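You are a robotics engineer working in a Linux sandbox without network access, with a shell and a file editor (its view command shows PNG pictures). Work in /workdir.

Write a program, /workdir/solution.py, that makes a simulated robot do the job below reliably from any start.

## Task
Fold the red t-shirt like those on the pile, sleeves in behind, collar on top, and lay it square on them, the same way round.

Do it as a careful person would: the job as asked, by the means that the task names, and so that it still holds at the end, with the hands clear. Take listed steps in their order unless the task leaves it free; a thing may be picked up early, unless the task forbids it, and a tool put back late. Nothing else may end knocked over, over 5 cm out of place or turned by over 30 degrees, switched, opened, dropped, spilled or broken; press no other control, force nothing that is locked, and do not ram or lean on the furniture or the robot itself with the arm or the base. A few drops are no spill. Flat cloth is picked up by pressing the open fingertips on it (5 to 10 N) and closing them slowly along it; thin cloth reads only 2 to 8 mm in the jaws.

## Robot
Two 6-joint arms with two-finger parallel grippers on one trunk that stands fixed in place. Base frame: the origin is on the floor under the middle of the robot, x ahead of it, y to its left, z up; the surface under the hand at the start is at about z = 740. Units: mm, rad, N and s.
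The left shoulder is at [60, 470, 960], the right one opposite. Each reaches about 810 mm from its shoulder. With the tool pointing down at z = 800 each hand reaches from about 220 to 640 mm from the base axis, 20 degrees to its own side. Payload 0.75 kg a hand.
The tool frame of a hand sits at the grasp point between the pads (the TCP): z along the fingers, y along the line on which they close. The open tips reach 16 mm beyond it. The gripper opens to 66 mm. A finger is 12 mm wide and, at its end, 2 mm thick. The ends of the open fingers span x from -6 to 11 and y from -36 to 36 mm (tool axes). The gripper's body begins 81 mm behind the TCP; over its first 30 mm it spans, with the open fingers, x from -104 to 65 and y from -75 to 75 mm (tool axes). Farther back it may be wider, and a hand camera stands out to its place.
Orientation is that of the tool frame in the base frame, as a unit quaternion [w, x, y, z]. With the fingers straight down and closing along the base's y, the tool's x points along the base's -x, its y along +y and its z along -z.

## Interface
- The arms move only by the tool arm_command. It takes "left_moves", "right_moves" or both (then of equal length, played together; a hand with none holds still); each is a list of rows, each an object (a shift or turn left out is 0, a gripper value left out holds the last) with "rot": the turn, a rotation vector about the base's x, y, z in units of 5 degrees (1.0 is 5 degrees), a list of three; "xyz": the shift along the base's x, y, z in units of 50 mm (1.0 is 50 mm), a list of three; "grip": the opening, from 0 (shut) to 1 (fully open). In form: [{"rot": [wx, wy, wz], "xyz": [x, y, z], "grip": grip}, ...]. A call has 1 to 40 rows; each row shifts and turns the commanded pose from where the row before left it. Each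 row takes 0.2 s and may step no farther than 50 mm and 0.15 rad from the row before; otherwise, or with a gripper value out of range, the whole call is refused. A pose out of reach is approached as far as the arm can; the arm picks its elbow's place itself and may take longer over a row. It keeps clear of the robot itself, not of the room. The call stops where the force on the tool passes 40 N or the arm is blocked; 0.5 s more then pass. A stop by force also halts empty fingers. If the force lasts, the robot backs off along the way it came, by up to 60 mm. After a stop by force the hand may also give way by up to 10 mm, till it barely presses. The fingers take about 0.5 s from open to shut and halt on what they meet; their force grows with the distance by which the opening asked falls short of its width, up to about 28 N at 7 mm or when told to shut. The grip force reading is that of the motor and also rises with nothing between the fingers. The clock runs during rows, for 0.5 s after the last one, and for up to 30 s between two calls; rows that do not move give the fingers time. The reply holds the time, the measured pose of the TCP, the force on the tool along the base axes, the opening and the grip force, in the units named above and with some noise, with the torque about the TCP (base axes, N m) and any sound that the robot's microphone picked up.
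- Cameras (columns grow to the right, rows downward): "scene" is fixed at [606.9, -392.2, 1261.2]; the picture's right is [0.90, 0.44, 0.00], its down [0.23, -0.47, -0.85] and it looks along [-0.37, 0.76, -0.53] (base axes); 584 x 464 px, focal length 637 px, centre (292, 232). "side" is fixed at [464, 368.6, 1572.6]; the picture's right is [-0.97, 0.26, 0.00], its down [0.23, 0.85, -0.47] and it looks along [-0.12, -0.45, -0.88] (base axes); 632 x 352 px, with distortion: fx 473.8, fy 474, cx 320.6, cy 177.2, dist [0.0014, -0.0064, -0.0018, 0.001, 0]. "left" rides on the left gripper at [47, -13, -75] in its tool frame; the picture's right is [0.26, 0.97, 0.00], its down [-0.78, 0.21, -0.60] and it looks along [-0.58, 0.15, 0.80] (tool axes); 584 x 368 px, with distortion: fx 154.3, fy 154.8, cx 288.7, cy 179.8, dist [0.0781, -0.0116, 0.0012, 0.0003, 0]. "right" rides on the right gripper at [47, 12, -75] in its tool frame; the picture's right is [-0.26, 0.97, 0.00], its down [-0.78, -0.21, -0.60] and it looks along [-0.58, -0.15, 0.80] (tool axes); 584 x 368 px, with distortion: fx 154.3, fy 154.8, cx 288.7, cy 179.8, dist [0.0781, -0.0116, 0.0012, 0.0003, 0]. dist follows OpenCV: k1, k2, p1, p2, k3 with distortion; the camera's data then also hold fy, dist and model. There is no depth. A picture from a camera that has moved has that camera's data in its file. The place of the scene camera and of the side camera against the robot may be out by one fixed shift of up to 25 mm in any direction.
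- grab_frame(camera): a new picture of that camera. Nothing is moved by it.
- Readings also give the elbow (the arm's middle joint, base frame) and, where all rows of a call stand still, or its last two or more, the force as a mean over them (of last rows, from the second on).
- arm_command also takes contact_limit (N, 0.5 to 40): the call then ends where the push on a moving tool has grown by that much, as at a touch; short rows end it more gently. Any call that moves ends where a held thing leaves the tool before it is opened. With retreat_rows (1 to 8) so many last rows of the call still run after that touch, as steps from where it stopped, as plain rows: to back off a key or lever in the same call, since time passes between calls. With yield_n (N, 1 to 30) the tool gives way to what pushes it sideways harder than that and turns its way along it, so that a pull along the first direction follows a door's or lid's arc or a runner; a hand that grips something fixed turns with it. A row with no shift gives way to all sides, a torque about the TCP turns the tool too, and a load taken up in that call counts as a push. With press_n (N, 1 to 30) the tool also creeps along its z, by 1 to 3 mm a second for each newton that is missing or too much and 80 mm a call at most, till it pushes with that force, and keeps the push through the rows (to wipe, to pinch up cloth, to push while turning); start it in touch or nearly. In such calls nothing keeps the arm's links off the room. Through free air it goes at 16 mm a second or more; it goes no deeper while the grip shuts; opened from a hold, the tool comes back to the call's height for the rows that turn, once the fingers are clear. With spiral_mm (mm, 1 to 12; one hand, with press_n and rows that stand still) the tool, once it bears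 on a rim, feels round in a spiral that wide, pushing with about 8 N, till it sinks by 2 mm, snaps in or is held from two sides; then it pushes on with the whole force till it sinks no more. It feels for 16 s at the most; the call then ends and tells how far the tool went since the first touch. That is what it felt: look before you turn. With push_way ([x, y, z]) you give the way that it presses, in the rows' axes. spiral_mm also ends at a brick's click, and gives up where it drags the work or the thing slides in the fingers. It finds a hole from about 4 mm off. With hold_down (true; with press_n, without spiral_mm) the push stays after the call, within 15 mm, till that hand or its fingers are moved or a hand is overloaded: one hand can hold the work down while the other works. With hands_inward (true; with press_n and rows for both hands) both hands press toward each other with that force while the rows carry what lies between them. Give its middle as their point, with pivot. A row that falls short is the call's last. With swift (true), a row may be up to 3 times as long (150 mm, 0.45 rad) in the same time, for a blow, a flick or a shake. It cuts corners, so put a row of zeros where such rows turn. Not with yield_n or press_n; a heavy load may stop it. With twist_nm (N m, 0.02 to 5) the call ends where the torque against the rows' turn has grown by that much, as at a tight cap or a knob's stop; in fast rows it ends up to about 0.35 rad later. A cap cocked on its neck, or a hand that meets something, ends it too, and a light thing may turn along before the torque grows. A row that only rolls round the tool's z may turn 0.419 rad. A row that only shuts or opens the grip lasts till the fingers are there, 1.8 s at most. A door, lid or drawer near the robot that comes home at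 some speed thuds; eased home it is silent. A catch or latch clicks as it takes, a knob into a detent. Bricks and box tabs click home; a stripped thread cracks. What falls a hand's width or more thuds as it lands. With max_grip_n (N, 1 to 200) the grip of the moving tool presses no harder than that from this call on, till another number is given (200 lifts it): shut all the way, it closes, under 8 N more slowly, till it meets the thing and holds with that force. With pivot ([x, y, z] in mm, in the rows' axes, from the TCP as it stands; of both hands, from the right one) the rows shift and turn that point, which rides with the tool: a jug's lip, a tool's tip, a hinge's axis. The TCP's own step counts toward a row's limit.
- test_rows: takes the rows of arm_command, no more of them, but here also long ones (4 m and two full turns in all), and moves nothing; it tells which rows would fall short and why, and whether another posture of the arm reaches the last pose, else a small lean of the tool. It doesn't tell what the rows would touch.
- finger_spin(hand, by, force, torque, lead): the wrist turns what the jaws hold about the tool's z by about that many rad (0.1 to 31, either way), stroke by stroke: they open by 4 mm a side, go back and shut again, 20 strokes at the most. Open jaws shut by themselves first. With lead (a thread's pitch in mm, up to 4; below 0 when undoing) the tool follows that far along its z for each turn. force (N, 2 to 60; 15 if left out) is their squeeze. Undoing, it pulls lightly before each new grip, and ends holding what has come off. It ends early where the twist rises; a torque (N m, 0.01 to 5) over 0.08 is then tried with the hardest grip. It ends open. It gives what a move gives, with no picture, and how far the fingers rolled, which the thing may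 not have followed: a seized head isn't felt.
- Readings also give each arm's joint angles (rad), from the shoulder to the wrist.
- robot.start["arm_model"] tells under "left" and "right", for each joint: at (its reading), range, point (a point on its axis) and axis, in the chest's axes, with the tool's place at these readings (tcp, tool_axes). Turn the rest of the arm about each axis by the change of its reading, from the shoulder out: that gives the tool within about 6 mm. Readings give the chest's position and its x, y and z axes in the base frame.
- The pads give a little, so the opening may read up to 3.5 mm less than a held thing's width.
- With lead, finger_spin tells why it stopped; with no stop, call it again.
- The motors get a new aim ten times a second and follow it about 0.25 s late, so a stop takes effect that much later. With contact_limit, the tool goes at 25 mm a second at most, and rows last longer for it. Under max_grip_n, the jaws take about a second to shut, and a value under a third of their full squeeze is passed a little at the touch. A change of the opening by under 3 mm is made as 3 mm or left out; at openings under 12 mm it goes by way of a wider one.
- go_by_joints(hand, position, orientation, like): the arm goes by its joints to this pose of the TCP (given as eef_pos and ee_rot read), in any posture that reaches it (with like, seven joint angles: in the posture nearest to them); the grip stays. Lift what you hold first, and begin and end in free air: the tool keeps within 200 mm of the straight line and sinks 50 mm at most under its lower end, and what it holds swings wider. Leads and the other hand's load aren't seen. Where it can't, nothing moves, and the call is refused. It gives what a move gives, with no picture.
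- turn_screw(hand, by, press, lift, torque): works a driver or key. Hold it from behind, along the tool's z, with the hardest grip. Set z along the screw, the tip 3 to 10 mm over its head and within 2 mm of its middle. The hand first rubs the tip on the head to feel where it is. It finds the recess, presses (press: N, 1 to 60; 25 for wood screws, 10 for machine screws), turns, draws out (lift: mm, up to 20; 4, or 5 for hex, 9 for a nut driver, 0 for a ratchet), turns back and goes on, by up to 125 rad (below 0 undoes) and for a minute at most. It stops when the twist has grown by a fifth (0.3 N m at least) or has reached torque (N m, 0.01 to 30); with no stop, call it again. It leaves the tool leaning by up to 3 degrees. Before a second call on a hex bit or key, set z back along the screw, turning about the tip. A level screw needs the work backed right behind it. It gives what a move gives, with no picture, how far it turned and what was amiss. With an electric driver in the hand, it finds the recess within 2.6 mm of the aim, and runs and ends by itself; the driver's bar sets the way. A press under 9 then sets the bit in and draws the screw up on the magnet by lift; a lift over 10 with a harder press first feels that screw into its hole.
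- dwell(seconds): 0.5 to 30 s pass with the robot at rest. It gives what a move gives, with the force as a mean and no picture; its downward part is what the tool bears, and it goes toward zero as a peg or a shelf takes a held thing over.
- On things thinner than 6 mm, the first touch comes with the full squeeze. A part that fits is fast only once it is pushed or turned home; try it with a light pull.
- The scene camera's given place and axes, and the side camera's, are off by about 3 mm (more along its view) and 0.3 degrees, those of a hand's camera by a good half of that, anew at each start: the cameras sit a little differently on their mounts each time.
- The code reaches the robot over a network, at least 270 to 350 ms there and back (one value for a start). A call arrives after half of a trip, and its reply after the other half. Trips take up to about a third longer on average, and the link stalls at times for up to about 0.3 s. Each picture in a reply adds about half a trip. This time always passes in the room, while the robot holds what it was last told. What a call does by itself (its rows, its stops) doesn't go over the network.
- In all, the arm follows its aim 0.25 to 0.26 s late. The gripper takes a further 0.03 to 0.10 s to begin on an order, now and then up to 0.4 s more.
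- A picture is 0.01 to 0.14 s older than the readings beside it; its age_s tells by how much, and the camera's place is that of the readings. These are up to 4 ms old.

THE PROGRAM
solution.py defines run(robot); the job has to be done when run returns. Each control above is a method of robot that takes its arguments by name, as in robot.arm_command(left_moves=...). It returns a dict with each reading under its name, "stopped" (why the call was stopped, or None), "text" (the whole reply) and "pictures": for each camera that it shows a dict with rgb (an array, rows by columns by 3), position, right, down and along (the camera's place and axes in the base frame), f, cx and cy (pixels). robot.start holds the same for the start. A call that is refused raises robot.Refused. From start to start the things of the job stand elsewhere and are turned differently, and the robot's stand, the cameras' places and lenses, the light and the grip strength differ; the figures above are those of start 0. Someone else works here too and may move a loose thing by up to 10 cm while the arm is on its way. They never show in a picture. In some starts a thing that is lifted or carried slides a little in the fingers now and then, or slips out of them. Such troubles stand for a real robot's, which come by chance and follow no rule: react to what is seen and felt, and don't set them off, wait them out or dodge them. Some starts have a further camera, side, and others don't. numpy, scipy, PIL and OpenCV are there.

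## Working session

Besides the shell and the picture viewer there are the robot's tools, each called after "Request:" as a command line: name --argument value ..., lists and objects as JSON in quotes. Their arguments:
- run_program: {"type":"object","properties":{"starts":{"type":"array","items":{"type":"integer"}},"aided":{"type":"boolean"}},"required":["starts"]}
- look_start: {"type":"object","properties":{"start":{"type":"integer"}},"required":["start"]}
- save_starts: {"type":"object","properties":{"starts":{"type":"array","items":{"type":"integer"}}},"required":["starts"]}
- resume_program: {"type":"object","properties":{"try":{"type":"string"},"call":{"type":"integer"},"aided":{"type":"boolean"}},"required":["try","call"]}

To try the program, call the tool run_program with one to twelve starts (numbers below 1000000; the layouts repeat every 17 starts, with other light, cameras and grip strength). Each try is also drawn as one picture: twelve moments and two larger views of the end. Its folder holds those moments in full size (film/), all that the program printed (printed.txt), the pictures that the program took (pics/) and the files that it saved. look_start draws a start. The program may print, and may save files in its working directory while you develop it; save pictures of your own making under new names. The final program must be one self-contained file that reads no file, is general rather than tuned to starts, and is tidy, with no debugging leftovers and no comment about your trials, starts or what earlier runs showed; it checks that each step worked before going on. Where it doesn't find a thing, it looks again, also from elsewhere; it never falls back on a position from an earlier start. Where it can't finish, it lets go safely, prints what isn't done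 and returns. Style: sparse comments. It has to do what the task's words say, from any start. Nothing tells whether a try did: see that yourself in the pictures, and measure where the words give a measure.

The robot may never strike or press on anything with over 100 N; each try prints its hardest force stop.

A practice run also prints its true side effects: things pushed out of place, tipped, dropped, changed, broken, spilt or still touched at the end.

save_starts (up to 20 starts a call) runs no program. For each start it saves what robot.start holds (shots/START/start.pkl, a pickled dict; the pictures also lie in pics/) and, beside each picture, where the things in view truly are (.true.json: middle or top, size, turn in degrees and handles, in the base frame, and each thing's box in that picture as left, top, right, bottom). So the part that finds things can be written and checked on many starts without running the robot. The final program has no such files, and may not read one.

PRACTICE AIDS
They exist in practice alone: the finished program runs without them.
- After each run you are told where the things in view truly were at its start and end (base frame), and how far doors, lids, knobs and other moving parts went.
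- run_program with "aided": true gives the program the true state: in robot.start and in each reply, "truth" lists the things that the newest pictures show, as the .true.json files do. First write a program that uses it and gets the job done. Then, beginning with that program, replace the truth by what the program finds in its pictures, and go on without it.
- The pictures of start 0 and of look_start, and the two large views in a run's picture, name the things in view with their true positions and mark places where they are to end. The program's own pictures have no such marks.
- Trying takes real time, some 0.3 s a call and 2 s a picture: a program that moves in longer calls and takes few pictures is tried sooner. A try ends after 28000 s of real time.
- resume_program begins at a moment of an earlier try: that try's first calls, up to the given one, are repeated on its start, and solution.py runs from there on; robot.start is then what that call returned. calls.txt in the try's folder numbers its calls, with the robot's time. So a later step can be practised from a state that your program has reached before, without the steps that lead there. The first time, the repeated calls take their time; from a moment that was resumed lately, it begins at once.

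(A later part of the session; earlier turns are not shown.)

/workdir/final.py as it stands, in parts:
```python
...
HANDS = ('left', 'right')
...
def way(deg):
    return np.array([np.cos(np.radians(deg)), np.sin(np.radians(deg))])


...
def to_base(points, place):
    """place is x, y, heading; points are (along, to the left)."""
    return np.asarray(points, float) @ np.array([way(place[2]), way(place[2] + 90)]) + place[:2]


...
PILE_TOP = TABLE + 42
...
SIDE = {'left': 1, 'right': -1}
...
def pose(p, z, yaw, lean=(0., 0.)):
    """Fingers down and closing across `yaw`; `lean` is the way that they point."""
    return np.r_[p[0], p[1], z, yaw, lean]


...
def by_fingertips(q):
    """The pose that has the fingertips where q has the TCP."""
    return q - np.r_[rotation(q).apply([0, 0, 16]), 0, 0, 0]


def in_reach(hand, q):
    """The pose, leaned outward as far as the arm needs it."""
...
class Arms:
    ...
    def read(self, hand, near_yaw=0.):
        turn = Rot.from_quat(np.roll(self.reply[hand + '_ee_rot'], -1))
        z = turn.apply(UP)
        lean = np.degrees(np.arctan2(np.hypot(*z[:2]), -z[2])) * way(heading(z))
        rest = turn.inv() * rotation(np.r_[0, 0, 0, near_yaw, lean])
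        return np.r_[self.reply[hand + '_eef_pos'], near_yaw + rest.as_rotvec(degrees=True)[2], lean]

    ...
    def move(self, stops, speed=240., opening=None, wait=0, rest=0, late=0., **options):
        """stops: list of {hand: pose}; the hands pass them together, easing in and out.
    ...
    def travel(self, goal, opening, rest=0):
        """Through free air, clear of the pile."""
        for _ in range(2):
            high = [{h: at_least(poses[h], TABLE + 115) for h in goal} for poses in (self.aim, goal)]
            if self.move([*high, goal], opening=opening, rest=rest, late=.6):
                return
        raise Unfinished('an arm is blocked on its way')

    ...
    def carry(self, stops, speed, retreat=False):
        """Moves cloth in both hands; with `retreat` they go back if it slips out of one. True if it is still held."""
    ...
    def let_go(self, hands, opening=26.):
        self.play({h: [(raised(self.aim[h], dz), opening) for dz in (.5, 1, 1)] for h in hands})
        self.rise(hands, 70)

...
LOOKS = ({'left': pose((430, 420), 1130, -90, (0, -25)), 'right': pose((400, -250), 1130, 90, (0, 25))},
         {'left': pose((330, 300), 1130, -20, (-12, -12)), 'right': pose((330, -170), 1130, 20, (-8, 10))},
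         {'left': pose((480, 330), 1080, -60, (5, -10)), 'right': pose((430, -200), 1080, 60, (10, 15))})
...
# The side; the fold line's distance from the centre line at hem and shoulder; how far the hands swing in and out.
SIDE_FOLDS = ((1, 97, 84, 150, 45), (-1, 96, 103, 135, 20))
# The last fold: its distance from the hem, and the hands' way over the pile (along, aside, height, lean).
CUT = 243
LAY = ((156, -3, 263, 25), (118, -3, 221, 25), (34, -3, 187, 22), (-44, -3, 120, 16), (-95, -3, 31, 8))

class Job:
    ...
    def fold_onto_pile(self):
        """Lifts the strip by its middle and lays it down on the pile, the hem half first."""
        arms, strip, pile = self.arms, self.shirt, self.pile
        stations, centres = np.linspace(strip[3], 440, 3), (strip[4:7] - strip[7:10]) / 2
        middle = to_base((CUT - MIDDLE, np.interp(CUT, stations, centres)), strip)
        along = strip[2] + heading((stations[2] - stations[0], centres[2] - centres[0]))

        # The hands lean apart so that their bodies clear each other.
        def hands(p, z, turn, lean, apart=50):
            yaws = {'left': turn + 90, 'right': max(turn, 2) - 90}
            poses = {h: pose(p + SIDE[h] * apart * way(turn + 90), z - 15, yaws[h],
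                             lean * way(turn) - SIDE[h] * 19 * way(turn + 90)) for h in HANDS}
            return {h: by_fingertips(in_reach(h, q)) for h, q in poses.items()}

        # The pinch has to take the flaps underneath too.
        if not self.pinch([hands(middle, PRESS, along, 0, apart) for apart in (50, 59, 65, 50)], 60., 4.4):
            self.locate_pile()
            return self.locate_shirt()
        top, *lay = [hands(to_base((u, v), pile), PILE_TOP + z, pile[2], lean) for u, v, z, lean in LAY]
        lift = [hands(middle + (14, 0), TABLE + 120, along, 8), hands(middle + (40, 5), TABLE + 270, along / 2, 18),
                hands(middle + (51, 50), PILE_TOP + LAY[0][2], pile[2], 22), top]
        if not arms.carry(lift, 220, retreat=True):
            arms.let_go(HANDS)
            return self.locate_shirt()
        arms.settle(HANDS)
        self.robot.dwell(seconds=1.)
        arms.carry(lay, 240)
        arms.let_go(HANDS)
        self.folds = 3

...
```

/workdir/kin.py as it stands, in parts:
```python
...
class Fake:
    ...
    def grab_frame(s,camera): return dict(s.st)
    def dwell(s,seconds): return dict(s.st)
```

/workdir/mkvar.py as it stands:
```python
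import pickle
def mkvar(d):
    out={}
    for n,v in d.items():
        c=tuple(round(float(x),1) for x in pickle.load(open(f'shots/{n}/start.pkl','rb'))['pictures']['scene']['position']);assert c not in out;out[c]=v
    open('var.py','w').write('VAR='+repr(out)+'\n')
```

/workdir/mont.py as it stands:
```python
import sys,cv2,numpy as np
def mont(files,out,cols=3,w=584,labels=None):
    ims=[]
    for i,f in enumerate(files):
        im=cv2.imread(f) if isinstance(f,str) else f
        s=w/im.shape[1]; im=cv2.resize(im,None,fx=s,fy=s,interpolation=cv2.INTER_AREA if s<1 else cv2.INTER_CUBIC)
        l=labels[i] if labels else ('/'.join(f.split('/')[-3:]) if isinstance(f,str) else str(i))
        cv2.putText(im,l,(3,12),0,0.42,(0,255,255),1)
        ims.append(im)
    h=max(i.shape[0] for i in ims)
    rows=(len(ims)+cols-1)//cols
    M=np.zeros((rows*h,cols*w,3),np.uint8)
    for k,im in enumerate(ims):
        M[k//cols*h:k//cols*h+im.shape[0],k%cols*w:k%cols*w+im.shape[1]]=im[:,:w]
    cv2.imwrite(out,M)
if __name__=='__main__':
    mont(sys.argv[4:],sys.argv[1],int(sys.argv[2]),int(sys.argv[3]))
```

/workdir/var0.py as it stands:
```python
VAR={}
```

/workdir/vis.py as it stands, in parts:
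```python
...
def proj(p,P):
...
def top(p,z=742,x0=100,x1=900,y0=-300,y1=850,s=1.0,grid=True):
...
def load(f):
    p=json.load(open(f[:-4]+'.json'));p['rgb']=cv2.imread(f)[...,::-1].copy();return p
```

```bash
cd /workdir && grep -n -i "apart\|spread\|taut" old_job_0*.py sol_013.py sol_017.py sol_019.py e5.py e6_job.py e7.py mkvar.py var0.py 2>/dev/null | cut -c1-220 | head -60; for r in 013 014 015 016 017 018 019 020 021 022 023 024 025 026 027; do echo "run $r: $(grep -h '^LAYOUT' runs/${r}_start*/log.txt 2>/dev/null | sed 's/cams.*//; s/LAYOUT//' | tr -d " '" | sort | uniq -c | tr '\n' ';' | cut -c1-900)"; done
```

```text
old_job_009.py:140:        def hands(s, z, taut=T['taut']):
old_job_009.py:141:            return {h: pose(p + s * out + SIDE[h] * taut * way(along), z, along - 90 - 90 * SIDE[h])
old_job_009.py:163:        def hands(p, z, turn, lean, taut=T['xtaut']):
old_job_009.py:164:            return {h: pose(p + SIDE[h] * (half + taut) * way(turn + 90), z, turn + 90 * SIDE[h],
old_job_010.py:137:        def hands(s, z, taut=T['taut']):
old_job_010.py:138:            return {h: pose(p + s * out + SIDE[h] * taut * way(along), z, along - 90 - 90 * SIDE[h])
old_job_010.py:160:        def hands(p, z, turn, lean, taut=T['xtaut']):
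old_job_010.py:161:            return {h: pose(p + SIDE[h] * (half + taut) * way(turn + 90), z, turn + 90 * SIDE[h],
old_job_012.py:138:        def hands(s, z, taut=T['taut']):
old_job_012.py:139:            return {h: pose(p + s * out + SIDE[h] * taut * way(along), z, along - 90 - 90 * SIDE[h])
old_job_012.py:161:        def hands(p, z, turn, lean, taut=T['xtaut']):
old_job_012.py:162:            return {h: pose(p + SIDE[h] * (half + taut) * way(turn + 90), z, turn + 90 * SIDE[h],
old_job_012.py:254:        if T['after'] == 'spread':
old_job_017.py:157:        def hands(s, z, taut=4):
old_job_017.py:158:            return {h: pose(p + s * out + SIDE[h] * taut * way(along), z, along - 90 - 90 * SIDE[h])
old_job_017.py:180:        # The hands lean apart so that their bodies clear each other.
old_job_017.py:183:        def hands(p, z, turn, lean, taut=T['xtaut'], roll=T['xroll']):
old_job_017.py:184:            return {h: pose(p + SIDE[h] * (half + taut + roll * .25) * way(turn + 90), z, turn + 90 * SIDE[h],
old_job_018.py:157:        def hands(s, z, taut=4):
old_job_018.py:158:            return {h: pose(p + s * out + SIDE[h] * taut * way(along), z, along - 90 - 90 * SIDE[h])
old_job_018.py:180:        # The hands lean apart so that their bodies clear each other.
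old_job_018.py:183:        def hands(p, z, turn, lean, taut=T['xtaut'], roll=T['xroll']):
old_job_018.py:184:            return {h: pose(p + SIDE[h] * (half + taut + roll * .25) * way(turn + 90), z, turn + 90 * SIDE[h],
old_job_019.py:157:        def hands(s, z, taut=4):
old_job_019.py:158:            return {h: pose(p + s * out + SIDE[h] * taut * way(along), z, along - 90 - 90 * SIDE[h])
old_job_019.py:181:        # The hands lean apart so that their bodies clear each other.
old_job_019.py:182:        def hands(p, z, turn, lean, taut=T['xtaut']):
old_job_019.py:183:            return {h: pose(p + SIDE[h] * (half + taut) * way(turn + 90), z, turn + 90 * SIDE[h],
old_job_022.py:167:        def hands(s, z, taut=4):
old_job_022.py:168:            return {h: pose(p + s * out + SIDE[h] * taut * way(along), z, along - 90 - 90 * SIDE[h])
old_job_022.py:274:        # The hands lean apart so that their bodies clear each other.
old_job_022.py:275:        def hands(p, z, turn, lean, taut=T['xtaut']):
old_job_022.py:276:            return {h: pose(p + SIDE[h] * (half + taut) * way(turn + 90), z, turn + 90 * SIDE[h],
old_job_023.py:194:        def hands(s, z, taut=4):
old_job_023.py:195:            return {h: pose(p + s * out + SIDE[h] * taut * way(along), z, along - 90 - 90 * SIDE[h])
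old_job_023.py:300:        # The hands lean apart so that their bodies clear each other.
old_job_023.py:301:        def hands(p, z, turn, lean, taut=T['xtaut']):
old_job_023.py:302:            return {h: pose(p + SIDE[h] * (half + taut) * way(turn + 90), z,
old_job_026.py:198:        def hands(s, z, taut=4):
old_job_026.py:199:            return {h: pose(p + s * out + SIDE[h] * taut * way(along), z, along - 90 - 90 * SIDE[h])
old_job_026.py:202:        if not self.pinch([hands(0, PRESS, apart) for apart in (0, -3, -6, -10)], 46., 1.5):
old_job_026.py:304:        # The hands lean apart so that their bodies clear each other.
old_job_026.py:305:        def hands(p, z, turn, lean, apart=T['xtaut']):
old_job_026.py:306:            poses = {h: pose(p + SIDE[h] * (half - 5 + apart) * way(turn + 90), z - 15,
old_job_026.py:311:        if not self.pinch([hands(middle, PRESS, along, 0, apart) for apart in (0, 9, 15, 0)], T['xop'], 4.4):
sol_013.py:163:    """Robust Gauss-Newton. values: name -> array; priors: name -> (mean, spread); terms: (function, names)."""
sol_013.py:170:        for name, (mean, spread) in priors.items():
sol_013.py:171:            weight = 1 / np.asarray(spread, float) ** 2
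sol_013.py:284:        """things: name -> (shape, spread, outline, heights). Returns the fitted shapes."""
sol_013.py:288:        for name, (shape, spread, _, _) in things.items():
sol_013.py:289:            values[name], priors[name] = shape, (shape, spread)
sol_013.py:333:        spread = [50, 50, 10, 25 if folds == 3 else 3 if folds else .01] + [20] * 6
sol_013.py:334:        shape, = self.adjust(views, {'shirt': (shape, spread, outline, heights)}, [16, 12, 8, 6, 4, 3, 3], first)
sol_013.py:516:T=dict(w1=(93,96),w2=(85,96),xin=46,xtaut=3,xop=58.,xspeed=240,prows=12,scoop=(55,30,52,22),ahead=13,endu=-7,carry=15,high=150,end=72,endz=22,pats=(55,0),nudge=None)
sol_013.py:724:        def hands(s, z, taut=4):
sol_013.py:725:            return {h: pose(p + s * out + SIDE[h] * taut * way(along), z, along - 90 - 90 * SIDE[h])
sol_013.py:746:        # The hands lean apart so that their bodies clear each other.
sol_013.py:749:        def hands(p, z, turn, lean, taut=T['xtaut']):
sol_013.py:750:            return {h: pose(p + SIDE[h] * (half + taut) * way(turn + 90), z, turn + 90 * SIDE[h],
sol_017.py:163:    """Robust Gauss-Newton. values: name -> array; priors: name -> (mean, spread); terms: (function, names)."""
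run 013:       1 0{nudge:(0,-20)};      1 11{scoop:(60,36,58,32),end:68,high:170,prows:20};      1 12{scoop:(55,45,68,25),end:58,carry:30,prows:7};      1 1{scoop:(55,45,68,25),end:58,nudge:(20,0)};      1 2{scoop:(55,40,52,34),end:70,pats:(55,0,-55)};      1 3{scoop:(60,36,58,32),end:68,nudge:(0,20)};      1 4{carry:0,pats:(55,0,-55)};      1 5{scoop:(55,45,68,25),end:58,carry:0};      1 6{high:125,nudge:(-20,0)};      1 7{scoop:(55,45,68,25),end:58,high:125,pats:(55,0,-55)};      1 8{carry:30,xspeed:200};      1 9{scoop:(55,40,52,34),end:70,high:125,carry:0,xspeed:310};
run 014: 
run 015:       1 0{};      1 11{half:35,xtaut:-2,ahead:3,w1:(86,100),w2:(85,100)};      1 12{half:35,xdz:-24,cut:230};      1 1{half:35};      1 2{half:38,xroll:12};      1 3{half:29,w1:(80,93),w2:(79,93)};      1 4{carry:0,high:115};      1 5{half:35,carry:0,high:115};      1 6{half:38,xroll:12,carry:0,high:115};      1 7{half:29,w1:(80,93),w2:(79,93),carry:0,high:115};      1 8{xroll:15,ahead:3};      1 9{half:35,xroll:15,ahead:3};
run 016:       1 0{high:85};      1 11{w1:(89,101),w2:(87,101),half:29,high:105,carry:15};      1 12{high:95,cspeed:140};      1 1{high:105};      1 2{high:125};      1 3{high:65};      1 4{w1:(89,101),w2:(87,101),half:35,high:85,carry:-12};      1 5{w1:(89,101),w2:(87,101),half:35,high:105,carry:-12};      1 6{w1:(89,101),w2:(87,101),half:35,high:125};      1 7{w1:(89,101),w2:(87,101),half:35,high:85};      1 8{w1:(89,101),w2:(87,101),half:29,high:105};      1 9{w1:(89,101),w2:(87,101),half:29,high:85,carry:15};
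run 017:       1 0{scoop:(55,46,64,26),grip:32,high:80,carry:0};      1 11{high:55,carry:0};      1 12{high:80,carry:25};      1 1{high:55};      1 2{high:70,carry:30};      1 3{high:45,carry:15};      1 4{scoop:(55,46,64,26),grip:32,high:65,carry:15};      1 5{high:70,carry:15};      1 6{scoop:(55,46,64,26),grip:32,high:55,carry:0};      1 7{high:55};      1 8{scoop:(55,46,64,26),grip:32,high:55};      1 9{scoop:(55,46,64,26),grip:32,high:80};
run 018:       1 0{over1:55};      1 10{over1:45};      1 13{};      1 14{over1:45};      1 15{};      1 16{over1:45};      1 1{over1:45};      1 2{scoop:(50,20),endu:-105};      1 3{scoop:(50,44),endu:-85};      1 4{over1:55};      1 7{hang:25};      1 8{};
run 019:       1 0{};      1 10{scoop:(50,20,20),hang:20};      1 11{scoop:(50,20,20),patop:32.0};      1 12{half:54,snap:0};      1 14{scoop:(50,14,22),snap:0};      1 16{half:54};      1 1{patop:32.0};      1 3{scoop:(50,14,22)};      1 4{scoop:(50,14,22)};      1 7{snap:0};      1 8{scoop:(50,14,22),hang:20};      1 9{hang:20,patop:32.0};
run 020:       1 14{};      1 2{};      1 4{};      1 7{};
run 021:       1 14{};      1 1{};      1 2{};      1 3{};      1 4{};      1 7{};      1 8{};      1 9{};
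run 022:       1 0{};      1 11{};      1 12{pats:(70,5,-70)};      1 14{dragn:22};      1 16{dragn:10};      1 1{};      1 2{flush:0};      1 4{pats:(70,5,-70)};      1 5{};      1 7{dragn:10};      1 8{};      1 9{pats:(70,5,-70),flush:0};
run 023:       3 -1{};      1 0{};      1 10{hand:38};      1 11{};      1 13{};      1 15{};      1 16{};      1 4{hand:38};      1 6{};      1 7{hand:38};
run 024:       1 0{};      1 10{half:55};      1 11{half:70};      1 13{half:70};      1 14{};      1 15{half:55};      1 16{};      1 3{half:55};      1 4{half:70};      1 5{half:55};      1 6{half:70};      1 7{};
run 025: 
run 026:       4 {back2:165};      4 {over2:20};      4 {};
run 027: 
```

```bash
cd /workdir && for s in 149 150 170; do echo == $s; grep -n -B4 -A5 dwell runs/031_start$s/calls.txt | cut -d: -f2- | cut -d- -f2- | tr '\n' ';'; echo; done; cp final.py final_030.py
cat > t_hang.py <<'E'


def run(robot):
    arms = Arms(robot)
    arms.aim = {'left': arms.read('left', 92), 'right': arms.read('right', -88)}
    d = arms.aim['left'][:2] - arms.aim['right'][:2]
    print(arms.aim)
    def pics():
        for c in robot.start['pictures'] if 0 else ('scene', 'left', 'right'):
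            robot.grab_frame(camera=c)
    pics()
    turn = arms.aim['left'][3] - 90
    def hands(p, z, turn, lean, apart=50):
        yaws = {'left': turn + 90, 'right': max(turn, 2) - 90}
        poses = {h: pose(p + SIDE[h] * apart * way(turn + 90), z - 15, yaws[h],
                         lean * way(turn) - SIDE[h] * 19 * way(turn + 90)) for h in HANDS}
        return {h: by_fingertips(in_reach(h, q)) for h, q in poses.items()}
    t = hands(np.array([518., 182]), PILE_TOP + 263, turn, 25)
    off = np.mean([arms.aim[h][:2] - t[h][:2] for h in HANDS], 0)
    pile = np.r_[np.array([518., 182]) + off - 156 * way(turn), turn]
    for u, v, z, lean in LAY[1:]:
        arms.move([hands(to_base((u, 0), pile), PILE_TOP + z, turn, lean)], 240, opening=0.)
        robot.grab_frame(camera='scene')
    arms.let_go(HANDS)
    arms.travel({'left': pose(pile[:2] + (-30, 15), 1100, -90), 'right': LOOKS[0]['right']}, 0., 3)
    pics()
E
cat final.py t_hang.py > solution.py
```

```text
== 149
104 204.4 s arm_command;105 214.4 s arm_command;106 216.3 s arm_command;107 220.0 s arm_command;108 221.8 s dwell;109 224.7 s arm_command;110 230.9 s arm_command;111 232.6 s arm_command;112 239.2 s arm_command;113 239.5 s grab_frame;
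== 150
104 204.4 s arm_command;105 213.4 s arm_command;106 215.2 s arm_command;107 218.9 s arm_command;108 220.8 s dwell;109 223.7 s arm_command;110 225.3 s arm_command;111 227.0 s arm_command;112 233.7 s arm_command;113 234.1 s grab_frame;
== 170
104 209.7 s arm_command;105 219.7 s arm_command;106 221.5 s arm_command;107 225.2 s arm_command;108 226.9 s dwell;109 229.9 s arm_command;110 231.6 s arm_command;111 233.2 s arm_command;112 239.8 s arm_command;113 240.1 s grab_frame;
```

Request:
resume_program --try "031_start170" --call 107

```text
start 170: the program ran to its end; ended at 246 s after 17 calls; force stops 0; side effects: tee pile was pushed out of place; picture: runs/032_start170/film.png
truly, at the start (base frame, mm): red t-shirt middle [514.0, 132.0, 742.0], its own corners (two of the hem, then the upper outer ends) [[226.0, 266.0, 742.0], [290.0, -93.0, 743.0], [687.0, -117.0, 743.0], [591.0, 424.0, 743.0]], the middle of its top edge [735.0, 170.0, 742.0], 100% lying open; folded red t-shirt middle [463.0, 547.0, 771.0], turned -72.0 degrees; folded red t-shirt middle [473.0, 560.0, 750.0], turned -74.0 degrees
truly, at the end (base frame, mm): red t-shirt middle [361.0, 180.0, 796.0], its own corners (two of the hem, then the upper outer ends) [[454.0, 244.0, 788.0], [456.0, 157.0, 786.0], [440.0, 204.0, 799.0], [410.0, 198.0, 786.0]], the middle of its top edge [494.0, 193.0, 784.0], 29% lying open; folded red t-shirt middle [367.0, 182.0, 771.0], turned -86.0 degrees; folded red t-shirt middle [381.0, 189.0, 750.0], turned -88.0 degrees
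{'left': array([ 514.9       ,  238.        , 1018.        ,   91.92221637,
         23.11713731,  -16.3957925 ]), 'right': array([ 514.6       ,  119.7       , 1017.1       ,  -88.13129046,
         47.86283217,   49.80022213])}
```

Request:
resume_program --try "031_start150" --call 107

```text
start 150: the program ran to its end; ended at 241 s after 17 calls; force stops 0; side effects: tee pile was pushed out of place; picture: runs/033_start150/film.png
truly, at the start (base frame, mm): red t-shirt middle [514.0, 132.0, 742.0], its own corners (two of the hem, then the upper outer ends) [[226.0, 266.0, 742.0], [290.0, -93.0, 743.0], [687.0, -116.0, 743.0], [591.0, 424.0, 743.0]], the middle of its top edge [734.0, 171.0, 742.0], 100% lying open; folded red t-shirt middle [491.0, 593.0, 771.0], turned -88.0 degrees
truly, at the end (base frame, mm): red t-shirt middle [349.0, 175.0, 797.0], its own corners (two of the hem, then the upper outer ends) [[437.0, 232.0, 790.0], [470.0, 154.0, 791.0], [415.0, 203.0, 813.0], [405.0, 185.0, 805.0]], the middle of its top edge [470.0, 179.0, 781.0], 29% lying open; folded red t-shirt middle [352.0, 179.0, 771.0], turned -87.0 degrees; folded red t-shirt middle [363.0, 186.0, 750.0], turned -89.0 degrees
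{'left': array([ 500.9       ,  235.        , 1020.6       ,   92.25643486,
         23.08400915,  -16.73400887]), 'right': array([ 500.1       ,  117.9       , 1017.6       ,  -88.0064789 ,
         43.79744471,   45.00145402])}
```

```bash
cd /workdir && cp final_030.py solution.py && python3 - <<'E'
import glob
from mont import mont
fs=[f for d in ('runs/032_start170','runs/033_start150') for f in sorted(glob.glob(d+'/pics/*.png')) if not f.split('/')[-1].startswith('000')]
print(len(fs))
mont(fs,'v/a.png',4,480)
E
```

```text
20
```

View /workdir/v/a.png

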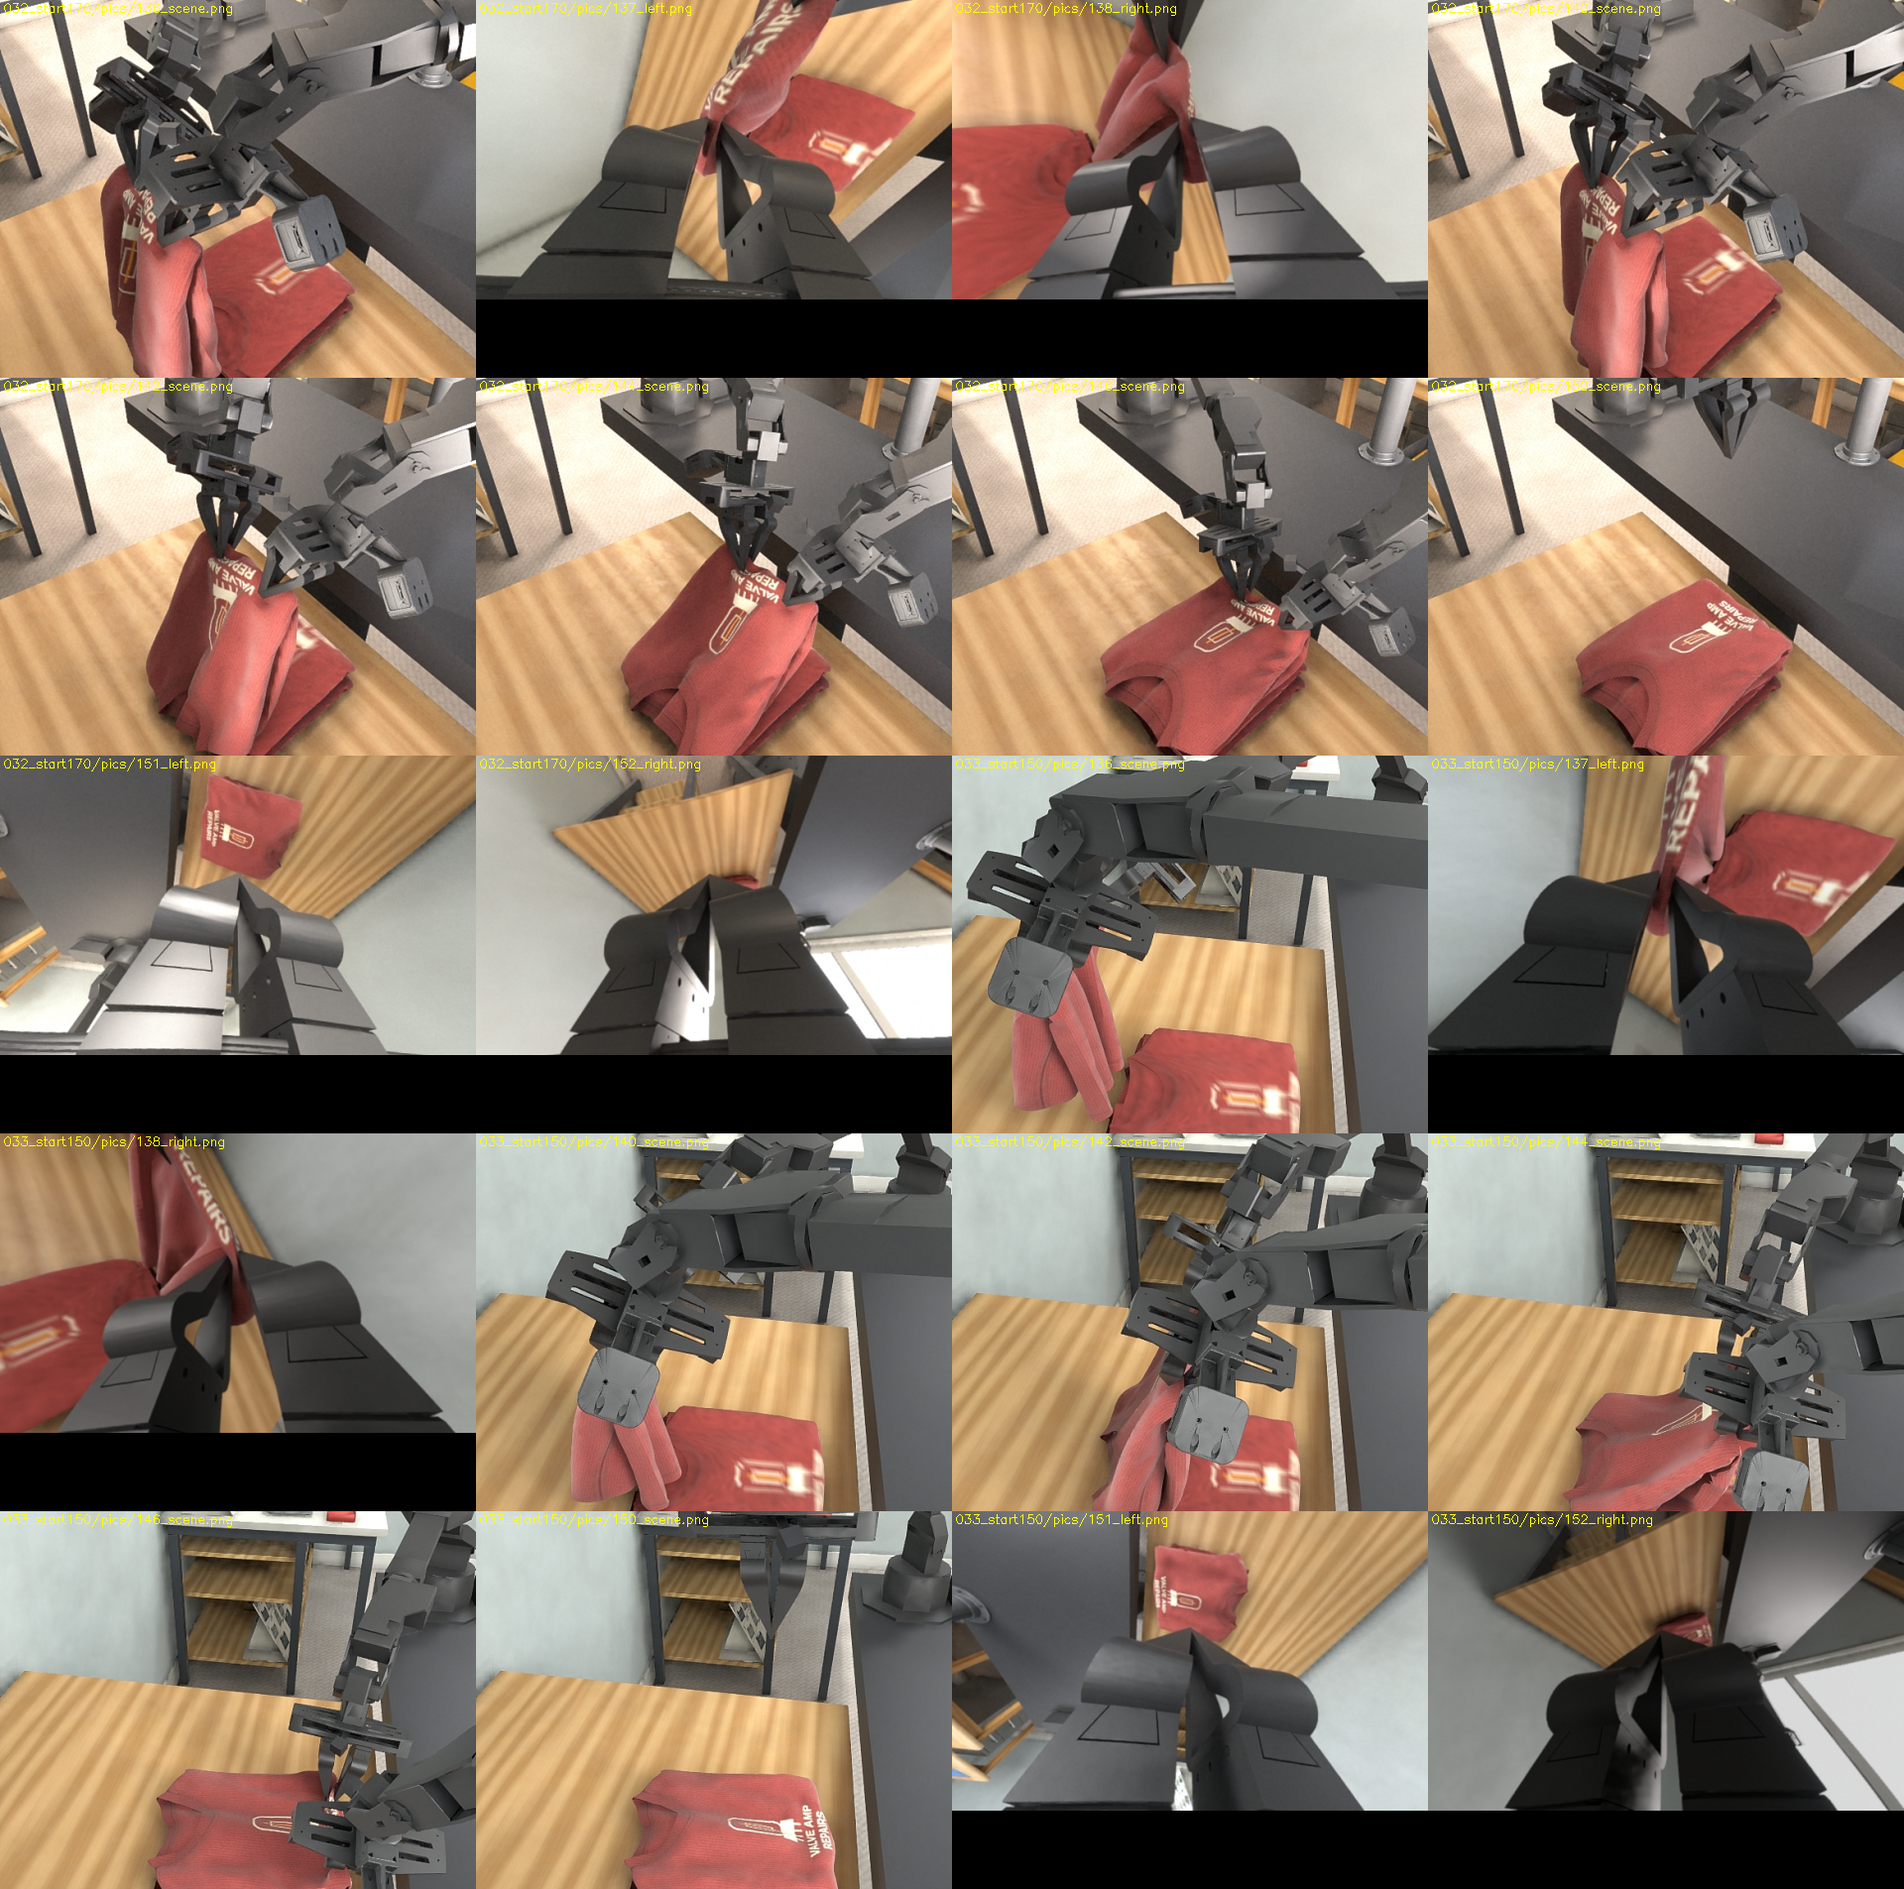

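```bash
cd /workdir && cat > t_hang.py <<'E'


def run(robot):
    arms = Arms(robot)
    arms.aim = {'left': arms.read('left', 92), 'right': arms.read('right', -88)}
    robot.dwell(seconds=DWELL)
    turn = arms.aim['left'][3] - 90
    def hands(p, z, turn, lean, apart=50):
        yaws = {'left': turn + 90, 'right': max(turn, 2) - 90}
        poses = {h: pose(p + SIDE[h] * apart * way(turn + 90), z - 15, yaws[h],
                         lean * way(turn) - SIDE[h] * 19 * way(turn + 90)) for h in HANDS}
        return {h: by_fingertips(in_reach(h, q)) for h, q in poses.items()}
    t = hands(np.array([518., 182]), PILE_TOP + 263, turn, 25)
    off = np.mean([arms.aim[h][:2] - t[h][:2] for h in HANDS], 0)
    pile = np.r_[np.array([518., 182]) + off - 156 * way(turn), turn]
    for path, speed in PLAN:
        arms.move([hands(to_base((u, 0), pile), PILE_TOP + z, turn, lean, *a) for u, z, lean, *a in path], speed, opening=0.)
    arms.let_go(HANDS)
    arms.travel({'left': pose(pile[:2] + (-10, 15), 1050, -90), 'right': LOOKS[0]['right']}, 0., 3)
    for c in ('scene', 'left'):
        robot.grab_frame(camera=c)
W = [(u, z, lean) for u, v, z, lean in LAY[1:]]
DWELL = 1.
E
cat > th.sh <<'E'
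#!/bin/bash
cd /workdir; (cat final_030.py t_hang.py; echo "$1") > solution.py; python3 -m py_compile solution.py; echo "$1" >> th.log
E
chmod +x th.sh; ./th.sh 'PLAN=[(W,240)]'
```

```text
(no output)
```

Request:
resume_program --try "031_start170" --call 107

```text
start 170: the program ran to its end; ended at 241 s after 7 calls; force stops 0; side effects: tee pile was pushed out of place; picture: runs/034_start170/film.png
truly, at the start (base frame, mm): red t-shirt middle [514.0, 132.0, 742.0], its own corners (two of the hem, then the upper outer ends) [[226.0, 266.0, 742.0], [290.0, -93.0, 743.0], [687.0, -117.0, 743.0], [591.0, 424.0, 743.0]], the middle of its top edge [735.0, 170.0, 742.0], 100% lying open; folded red t-shirt middle [463.0, 547.0, 771.0], turned -72.0 degrees; folded red t-shirt middle [473.0, 560.0, 750.0], turned -74.0 degrees
truly, at the end (base frame, mm): red t-shirt middle [361.0, 182.0, 796.0], its own corners (two of the hem, then the upper outer ends) [[452.0, 243.0, 791.0], [468.0, 157.0, 787.0], [444.0, 209.0, 797.0], [415.0, 195.0, 789.0]], the middle of its top edge [493.0, 194.0, 796.0], 28% lying open; folded red t-shirt middle [367.0, 182.0, 771.0], turned -86.0 degrees; folded red t-shirt middle [381.0, 189.0, 750.0], turned -88.0 degrees
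```

Request:
resume_program --try "031_start150" --call 107

```text
start 150: the program ran to its end; ended at 235 s after 7 calls; force stops 0; side effects: tee pile was pushed out of place; picture: runs/035_start150/film.png
truly, at the start (base frame, mm): red t-shirt middle [514.0, 132.0, 742.0], its own corners (two of the hem, then the upper outer ends) [[226.0, 266.0, 742.0], [290.0, -93.0, 743.0], [687.0, -116.0, 743.0], [591.0, 424.0, 743.0]], the middle of its top edge [734.0, 171.0, 742.0], 100% lying open; folded red t-shirt middle [491.0, 593.0, 771.0], turned -88.0 degrees
truly, at the end (base frame, mm): red t-shirt middle [348.0, 177.0, 796.0], its own corners (two of the hem, then the upper outer ends) [[438.0, 240.0, 798.0], [467.0, 162.0, 791.0], [412.0, 201.0, 811.0], [404.0, 196.0, 799.0]], the middle of its top edge [473.0, 181.0, 781.0], 29% lying open; folded red t-shirt middle [352.0, 179.0, 771.0], turned -87.0 degrees; folded red t-shirt middle [363.0, 186.0, 750.0], turned -89.0 degrees
```

```bash
cd /workdir && ./th.sh 'PLAN=[(W,80)]'
```

```text
(no output)
```

Request:
resume_program --try "031_start170" --call 107

```text
start 170: the program ran to its end; ended at 243 s after 7 calls; force stops 0; side effects: tee pile was pushed out of place; picture: runs/036_start170/film.png
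truly, at the start (base frame, mm): red t-shirt middle [514.0, 132.0, 742.0], its own corners (two of the hem, then the upper outer ends) [[226.0, 266.0, 742.0], [290.0, -93.0, 743.0], [687.0, -117.0, 743.0], [591.0, 424.0, 743.0]], the middle of its top edge [735.0, 170.0, 742.0], 100% lying open; folded red t-shirt middle [463.0, 547.0, 771.0], turned -72.0 degrees; folded red t-shirt middle [473.0, 560.0, 750.0], turned -74.0 degrees
truly, at the end (base frame, mm): red t-shirt middle [361.0, 181.0, 797.0], its own corners (two of the hem, then the upper outer ends) [[451.0, 239.0, 787.0], [464.0, 161.0, 789.0], [440.0, 211.0, 794.0], [412.0, 192.0, 788.0]], the middle of its top edge [494.0, 193.0, 789.0], 29% lying open; folded red t-shirt middle [367.0, 182.0, 771.0], turned -86.0 degrees; folded red t-shirt middle [381.0, 189.0, 750.0], turned -88.0 degrees
```

Request:
resume_program --try "031_start150" --call 107

```text
start 150: the program ran to its end; ended at 237 s after 7 calls; force stops 0; side effects: tee pile was pushed out of place; picture: runs/037_start150/film.png
truly, at the start (base frame, mm): red t-shirt middle [514.0, 132.0, 742.0], its own corners (two of the hem, then the upper outer ends) [[226.0, 266.0, 742.0], [290.0, -93.0, 743.0], [687.0, -116.0, 743.0], [591.0, 424.0, 743.0]], the middle of its top edge [734.0, 171.0, 742.0], 100% lying open; folded red t-shirt middle [491.0, 593.0, 771.0], turned -88.0 degrees
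truly, at the end (base frame, mm): red t-shirt middle [349.0, 177.0, 796.0], its own corners (two of the hem, then the upper outer ends) [[439.0, 238.0, 792.0], [467.0, 163.0, 790.0], [416.0, 205.0, 809.0], [407.0, 185.0, 800.0]], the middle of its top edge [473.0, 183.0, 780.0], 29% lying open; folded red t-shirt middle [352.0, 179.0, 771.0], turned -87.0 degrees; folded red t-shirt middle [363.0, 186.0, 750.0], turned -89.0 degrees
```

```bash
cd /workdir && cp final_030.py solution.py && cat > thv.py <<'E'
import sys,glob,cv2,numpy as np
from vis import *
from mont import mont
ims=[];labs=[]
for r in sys.argv[1:]:
  for d in sorted(glob.glob(f'runs/{int(r):03d}_start*')):
    for cam in ('scene','left'):
        f=sorted(glob.glob(d+f'/pics/*_{cam}.png'))[-1];p=load(f)
        if cam=='left': im=top(p,z=795,x0=190,x1=540,y0=10,y1=360,s=.8,grid=False)
        else:
            u,v=proj(p,np.array([362,182,785.]));dist=np.linalg.norm(np.array([362,182,785.])-p['position'])
            k=int(190*p['f']/dist);im=cv2.copyMakeBorder(p['rgb'][...,::-1],600,600,600,600,0);u=int(u)+600;v=int(v)+600;im=im[v-k:v+k,u-k:u+k]
        ims.append((255*(im/255.)**.85).astype('u1'));labs.append(d[5:])
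mont(ims,'v/a.png',4,400,labs)
E
python3 thv.py 32 33 34 35 36 37
```

```text
(no output)
```

View /workdir/v/a.png

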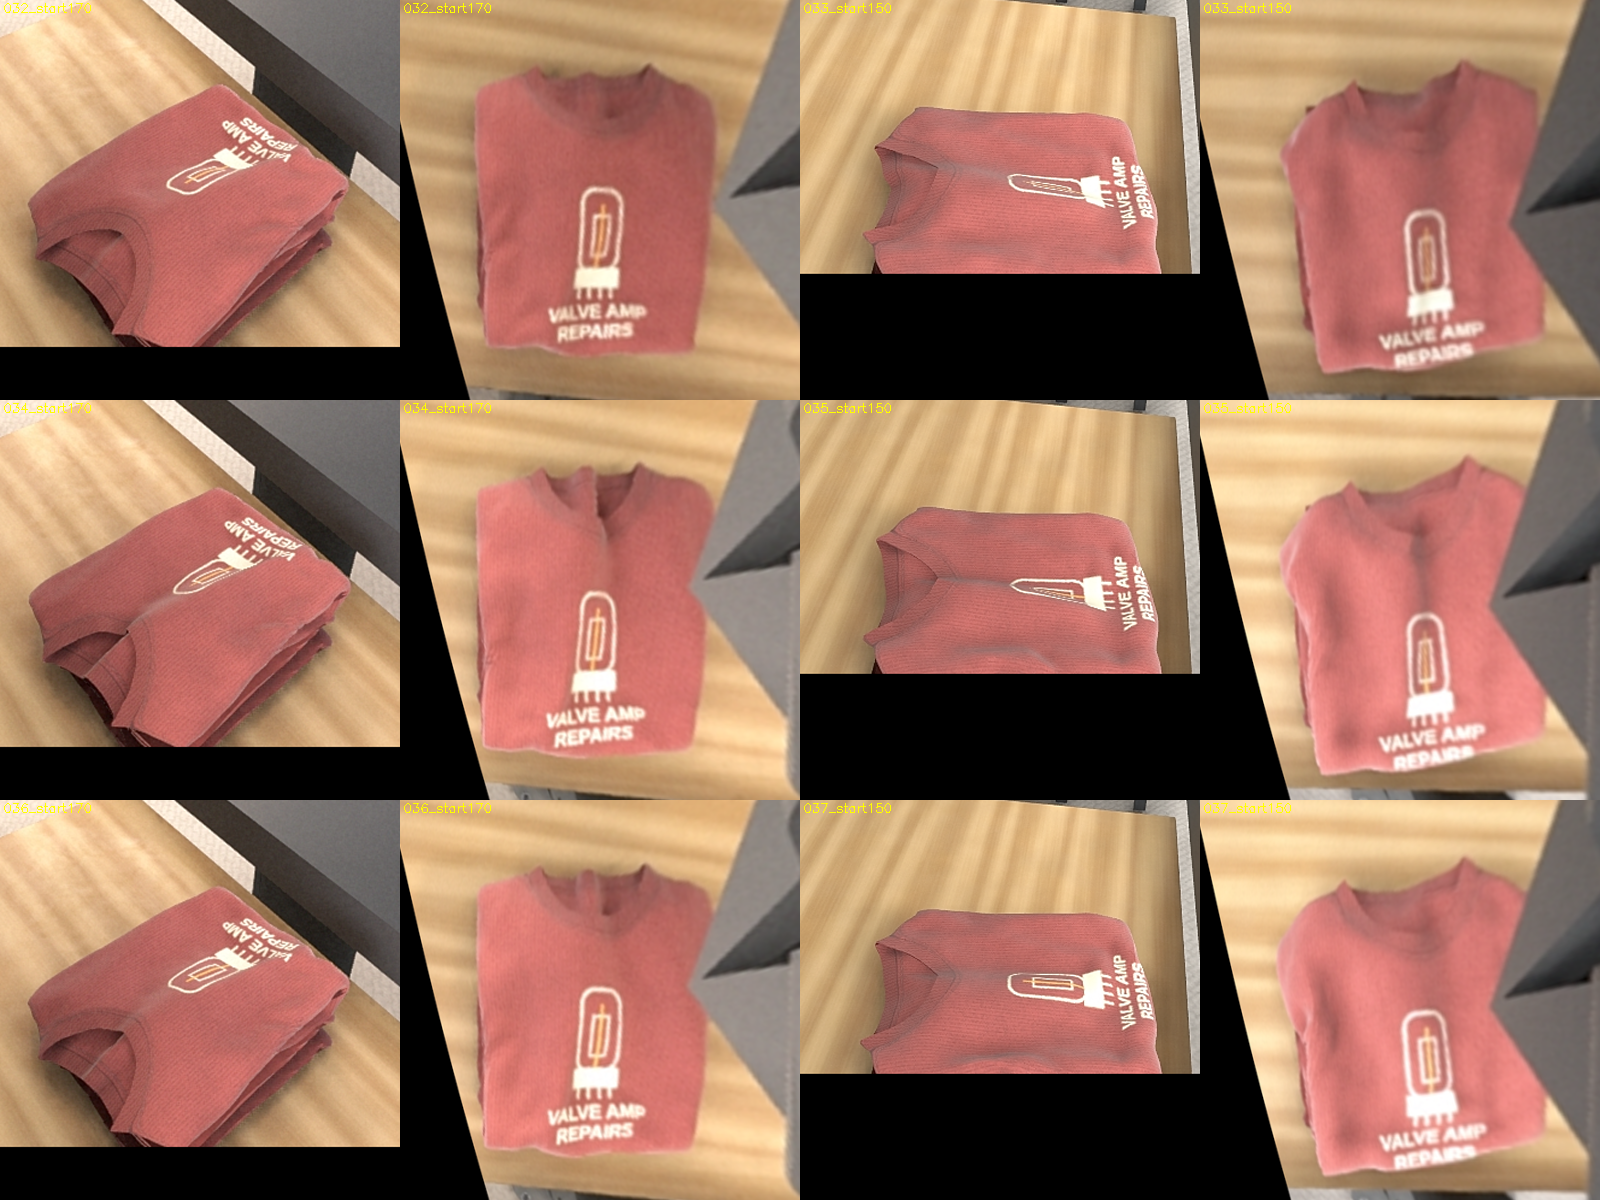

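```bash
cd /workdir && python3 - <<'E'
s=open('final.py').read()
s=s.replace("""        arms.carry(lay, 240)
""","""        # Slowly, so that the hanging cloth has time to spread flat.
        arms.carry(lay, 50)
""")
s=s.replace("((1, 97, 84, 150, 45)","((1, 97, 81, 150, 45)")
s=s.replace("LAY = ((156, -3, 263, 25), (118, -3, 221, 25), (34, -3, 187, 22), (-44, -3, 120, 16), (-95, -3, 31, 8))","LAY = ((156, -5, 263, 25), (118, -5, 221, 25), (34, -4, 187, 22), (-44, -3, 120, 16), (-95, -3, 31, 8))")
open('final.py','w').write(s)
E
diff final.py final_030.py; cp final.py solution.py; python3 -c "print([(n,n%17) for n in range(188,240)])"
```

```text
608c608
< SIDE_FOLDS = ((1, 97, 81, 150, 45), (-1, 96, 103, 135, 20))
---
> SIDE_FOLDS = ((1, 97, 84, 150, 45), (-1, 96, 103, 135, 20))
611c611
< LAY = ((156, -5, 263, 25), (118, -5, 221, 25), (34, -4, 187, 22), (-44, -3, 120, 16), (-95, -3, 31, 8))
---
> LAY = ((156, -3, 263, 25), (118, -3, 221, 25), (34, -3, 187, 22), (-44, -3, 120, 16), (-95, -3, 31, 8))
880,881c880
<         # Slowly, so that the hanging cloth has time to spread flat.
<         arms.carry(lay, 50)
---
>         arms.carry(lay, 240)
[(188, 1), (189, 2), (190, 3), (191, 4), (192, 5), (193, 6), (194, 7), (195, 8), (196, 9), (197, 10), (198, 11), (199, 12), (200, 13), (201, 14), (202, 15), (203, 16), (204, 0), (205, 1), (206, 2), (207, 3), (208, 4), (209, 5), (210, 6), (211, 7), (212, 8), (213, 9), (214, 10), (215, 11), (216, 12), (217, 13), (218, 14), (219, 15), (220, 16), (221, 0), (222, 1), (223, 2), (224, 3), (225, 4), (226, 5), (227, 6), (228, 7), (229, 8), (230, 9), (231, 10), (232, 11), (233, 12), (234, 13), (235, 14), (236, 15), (237, 16), (238, 0), (239, 1)]
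```

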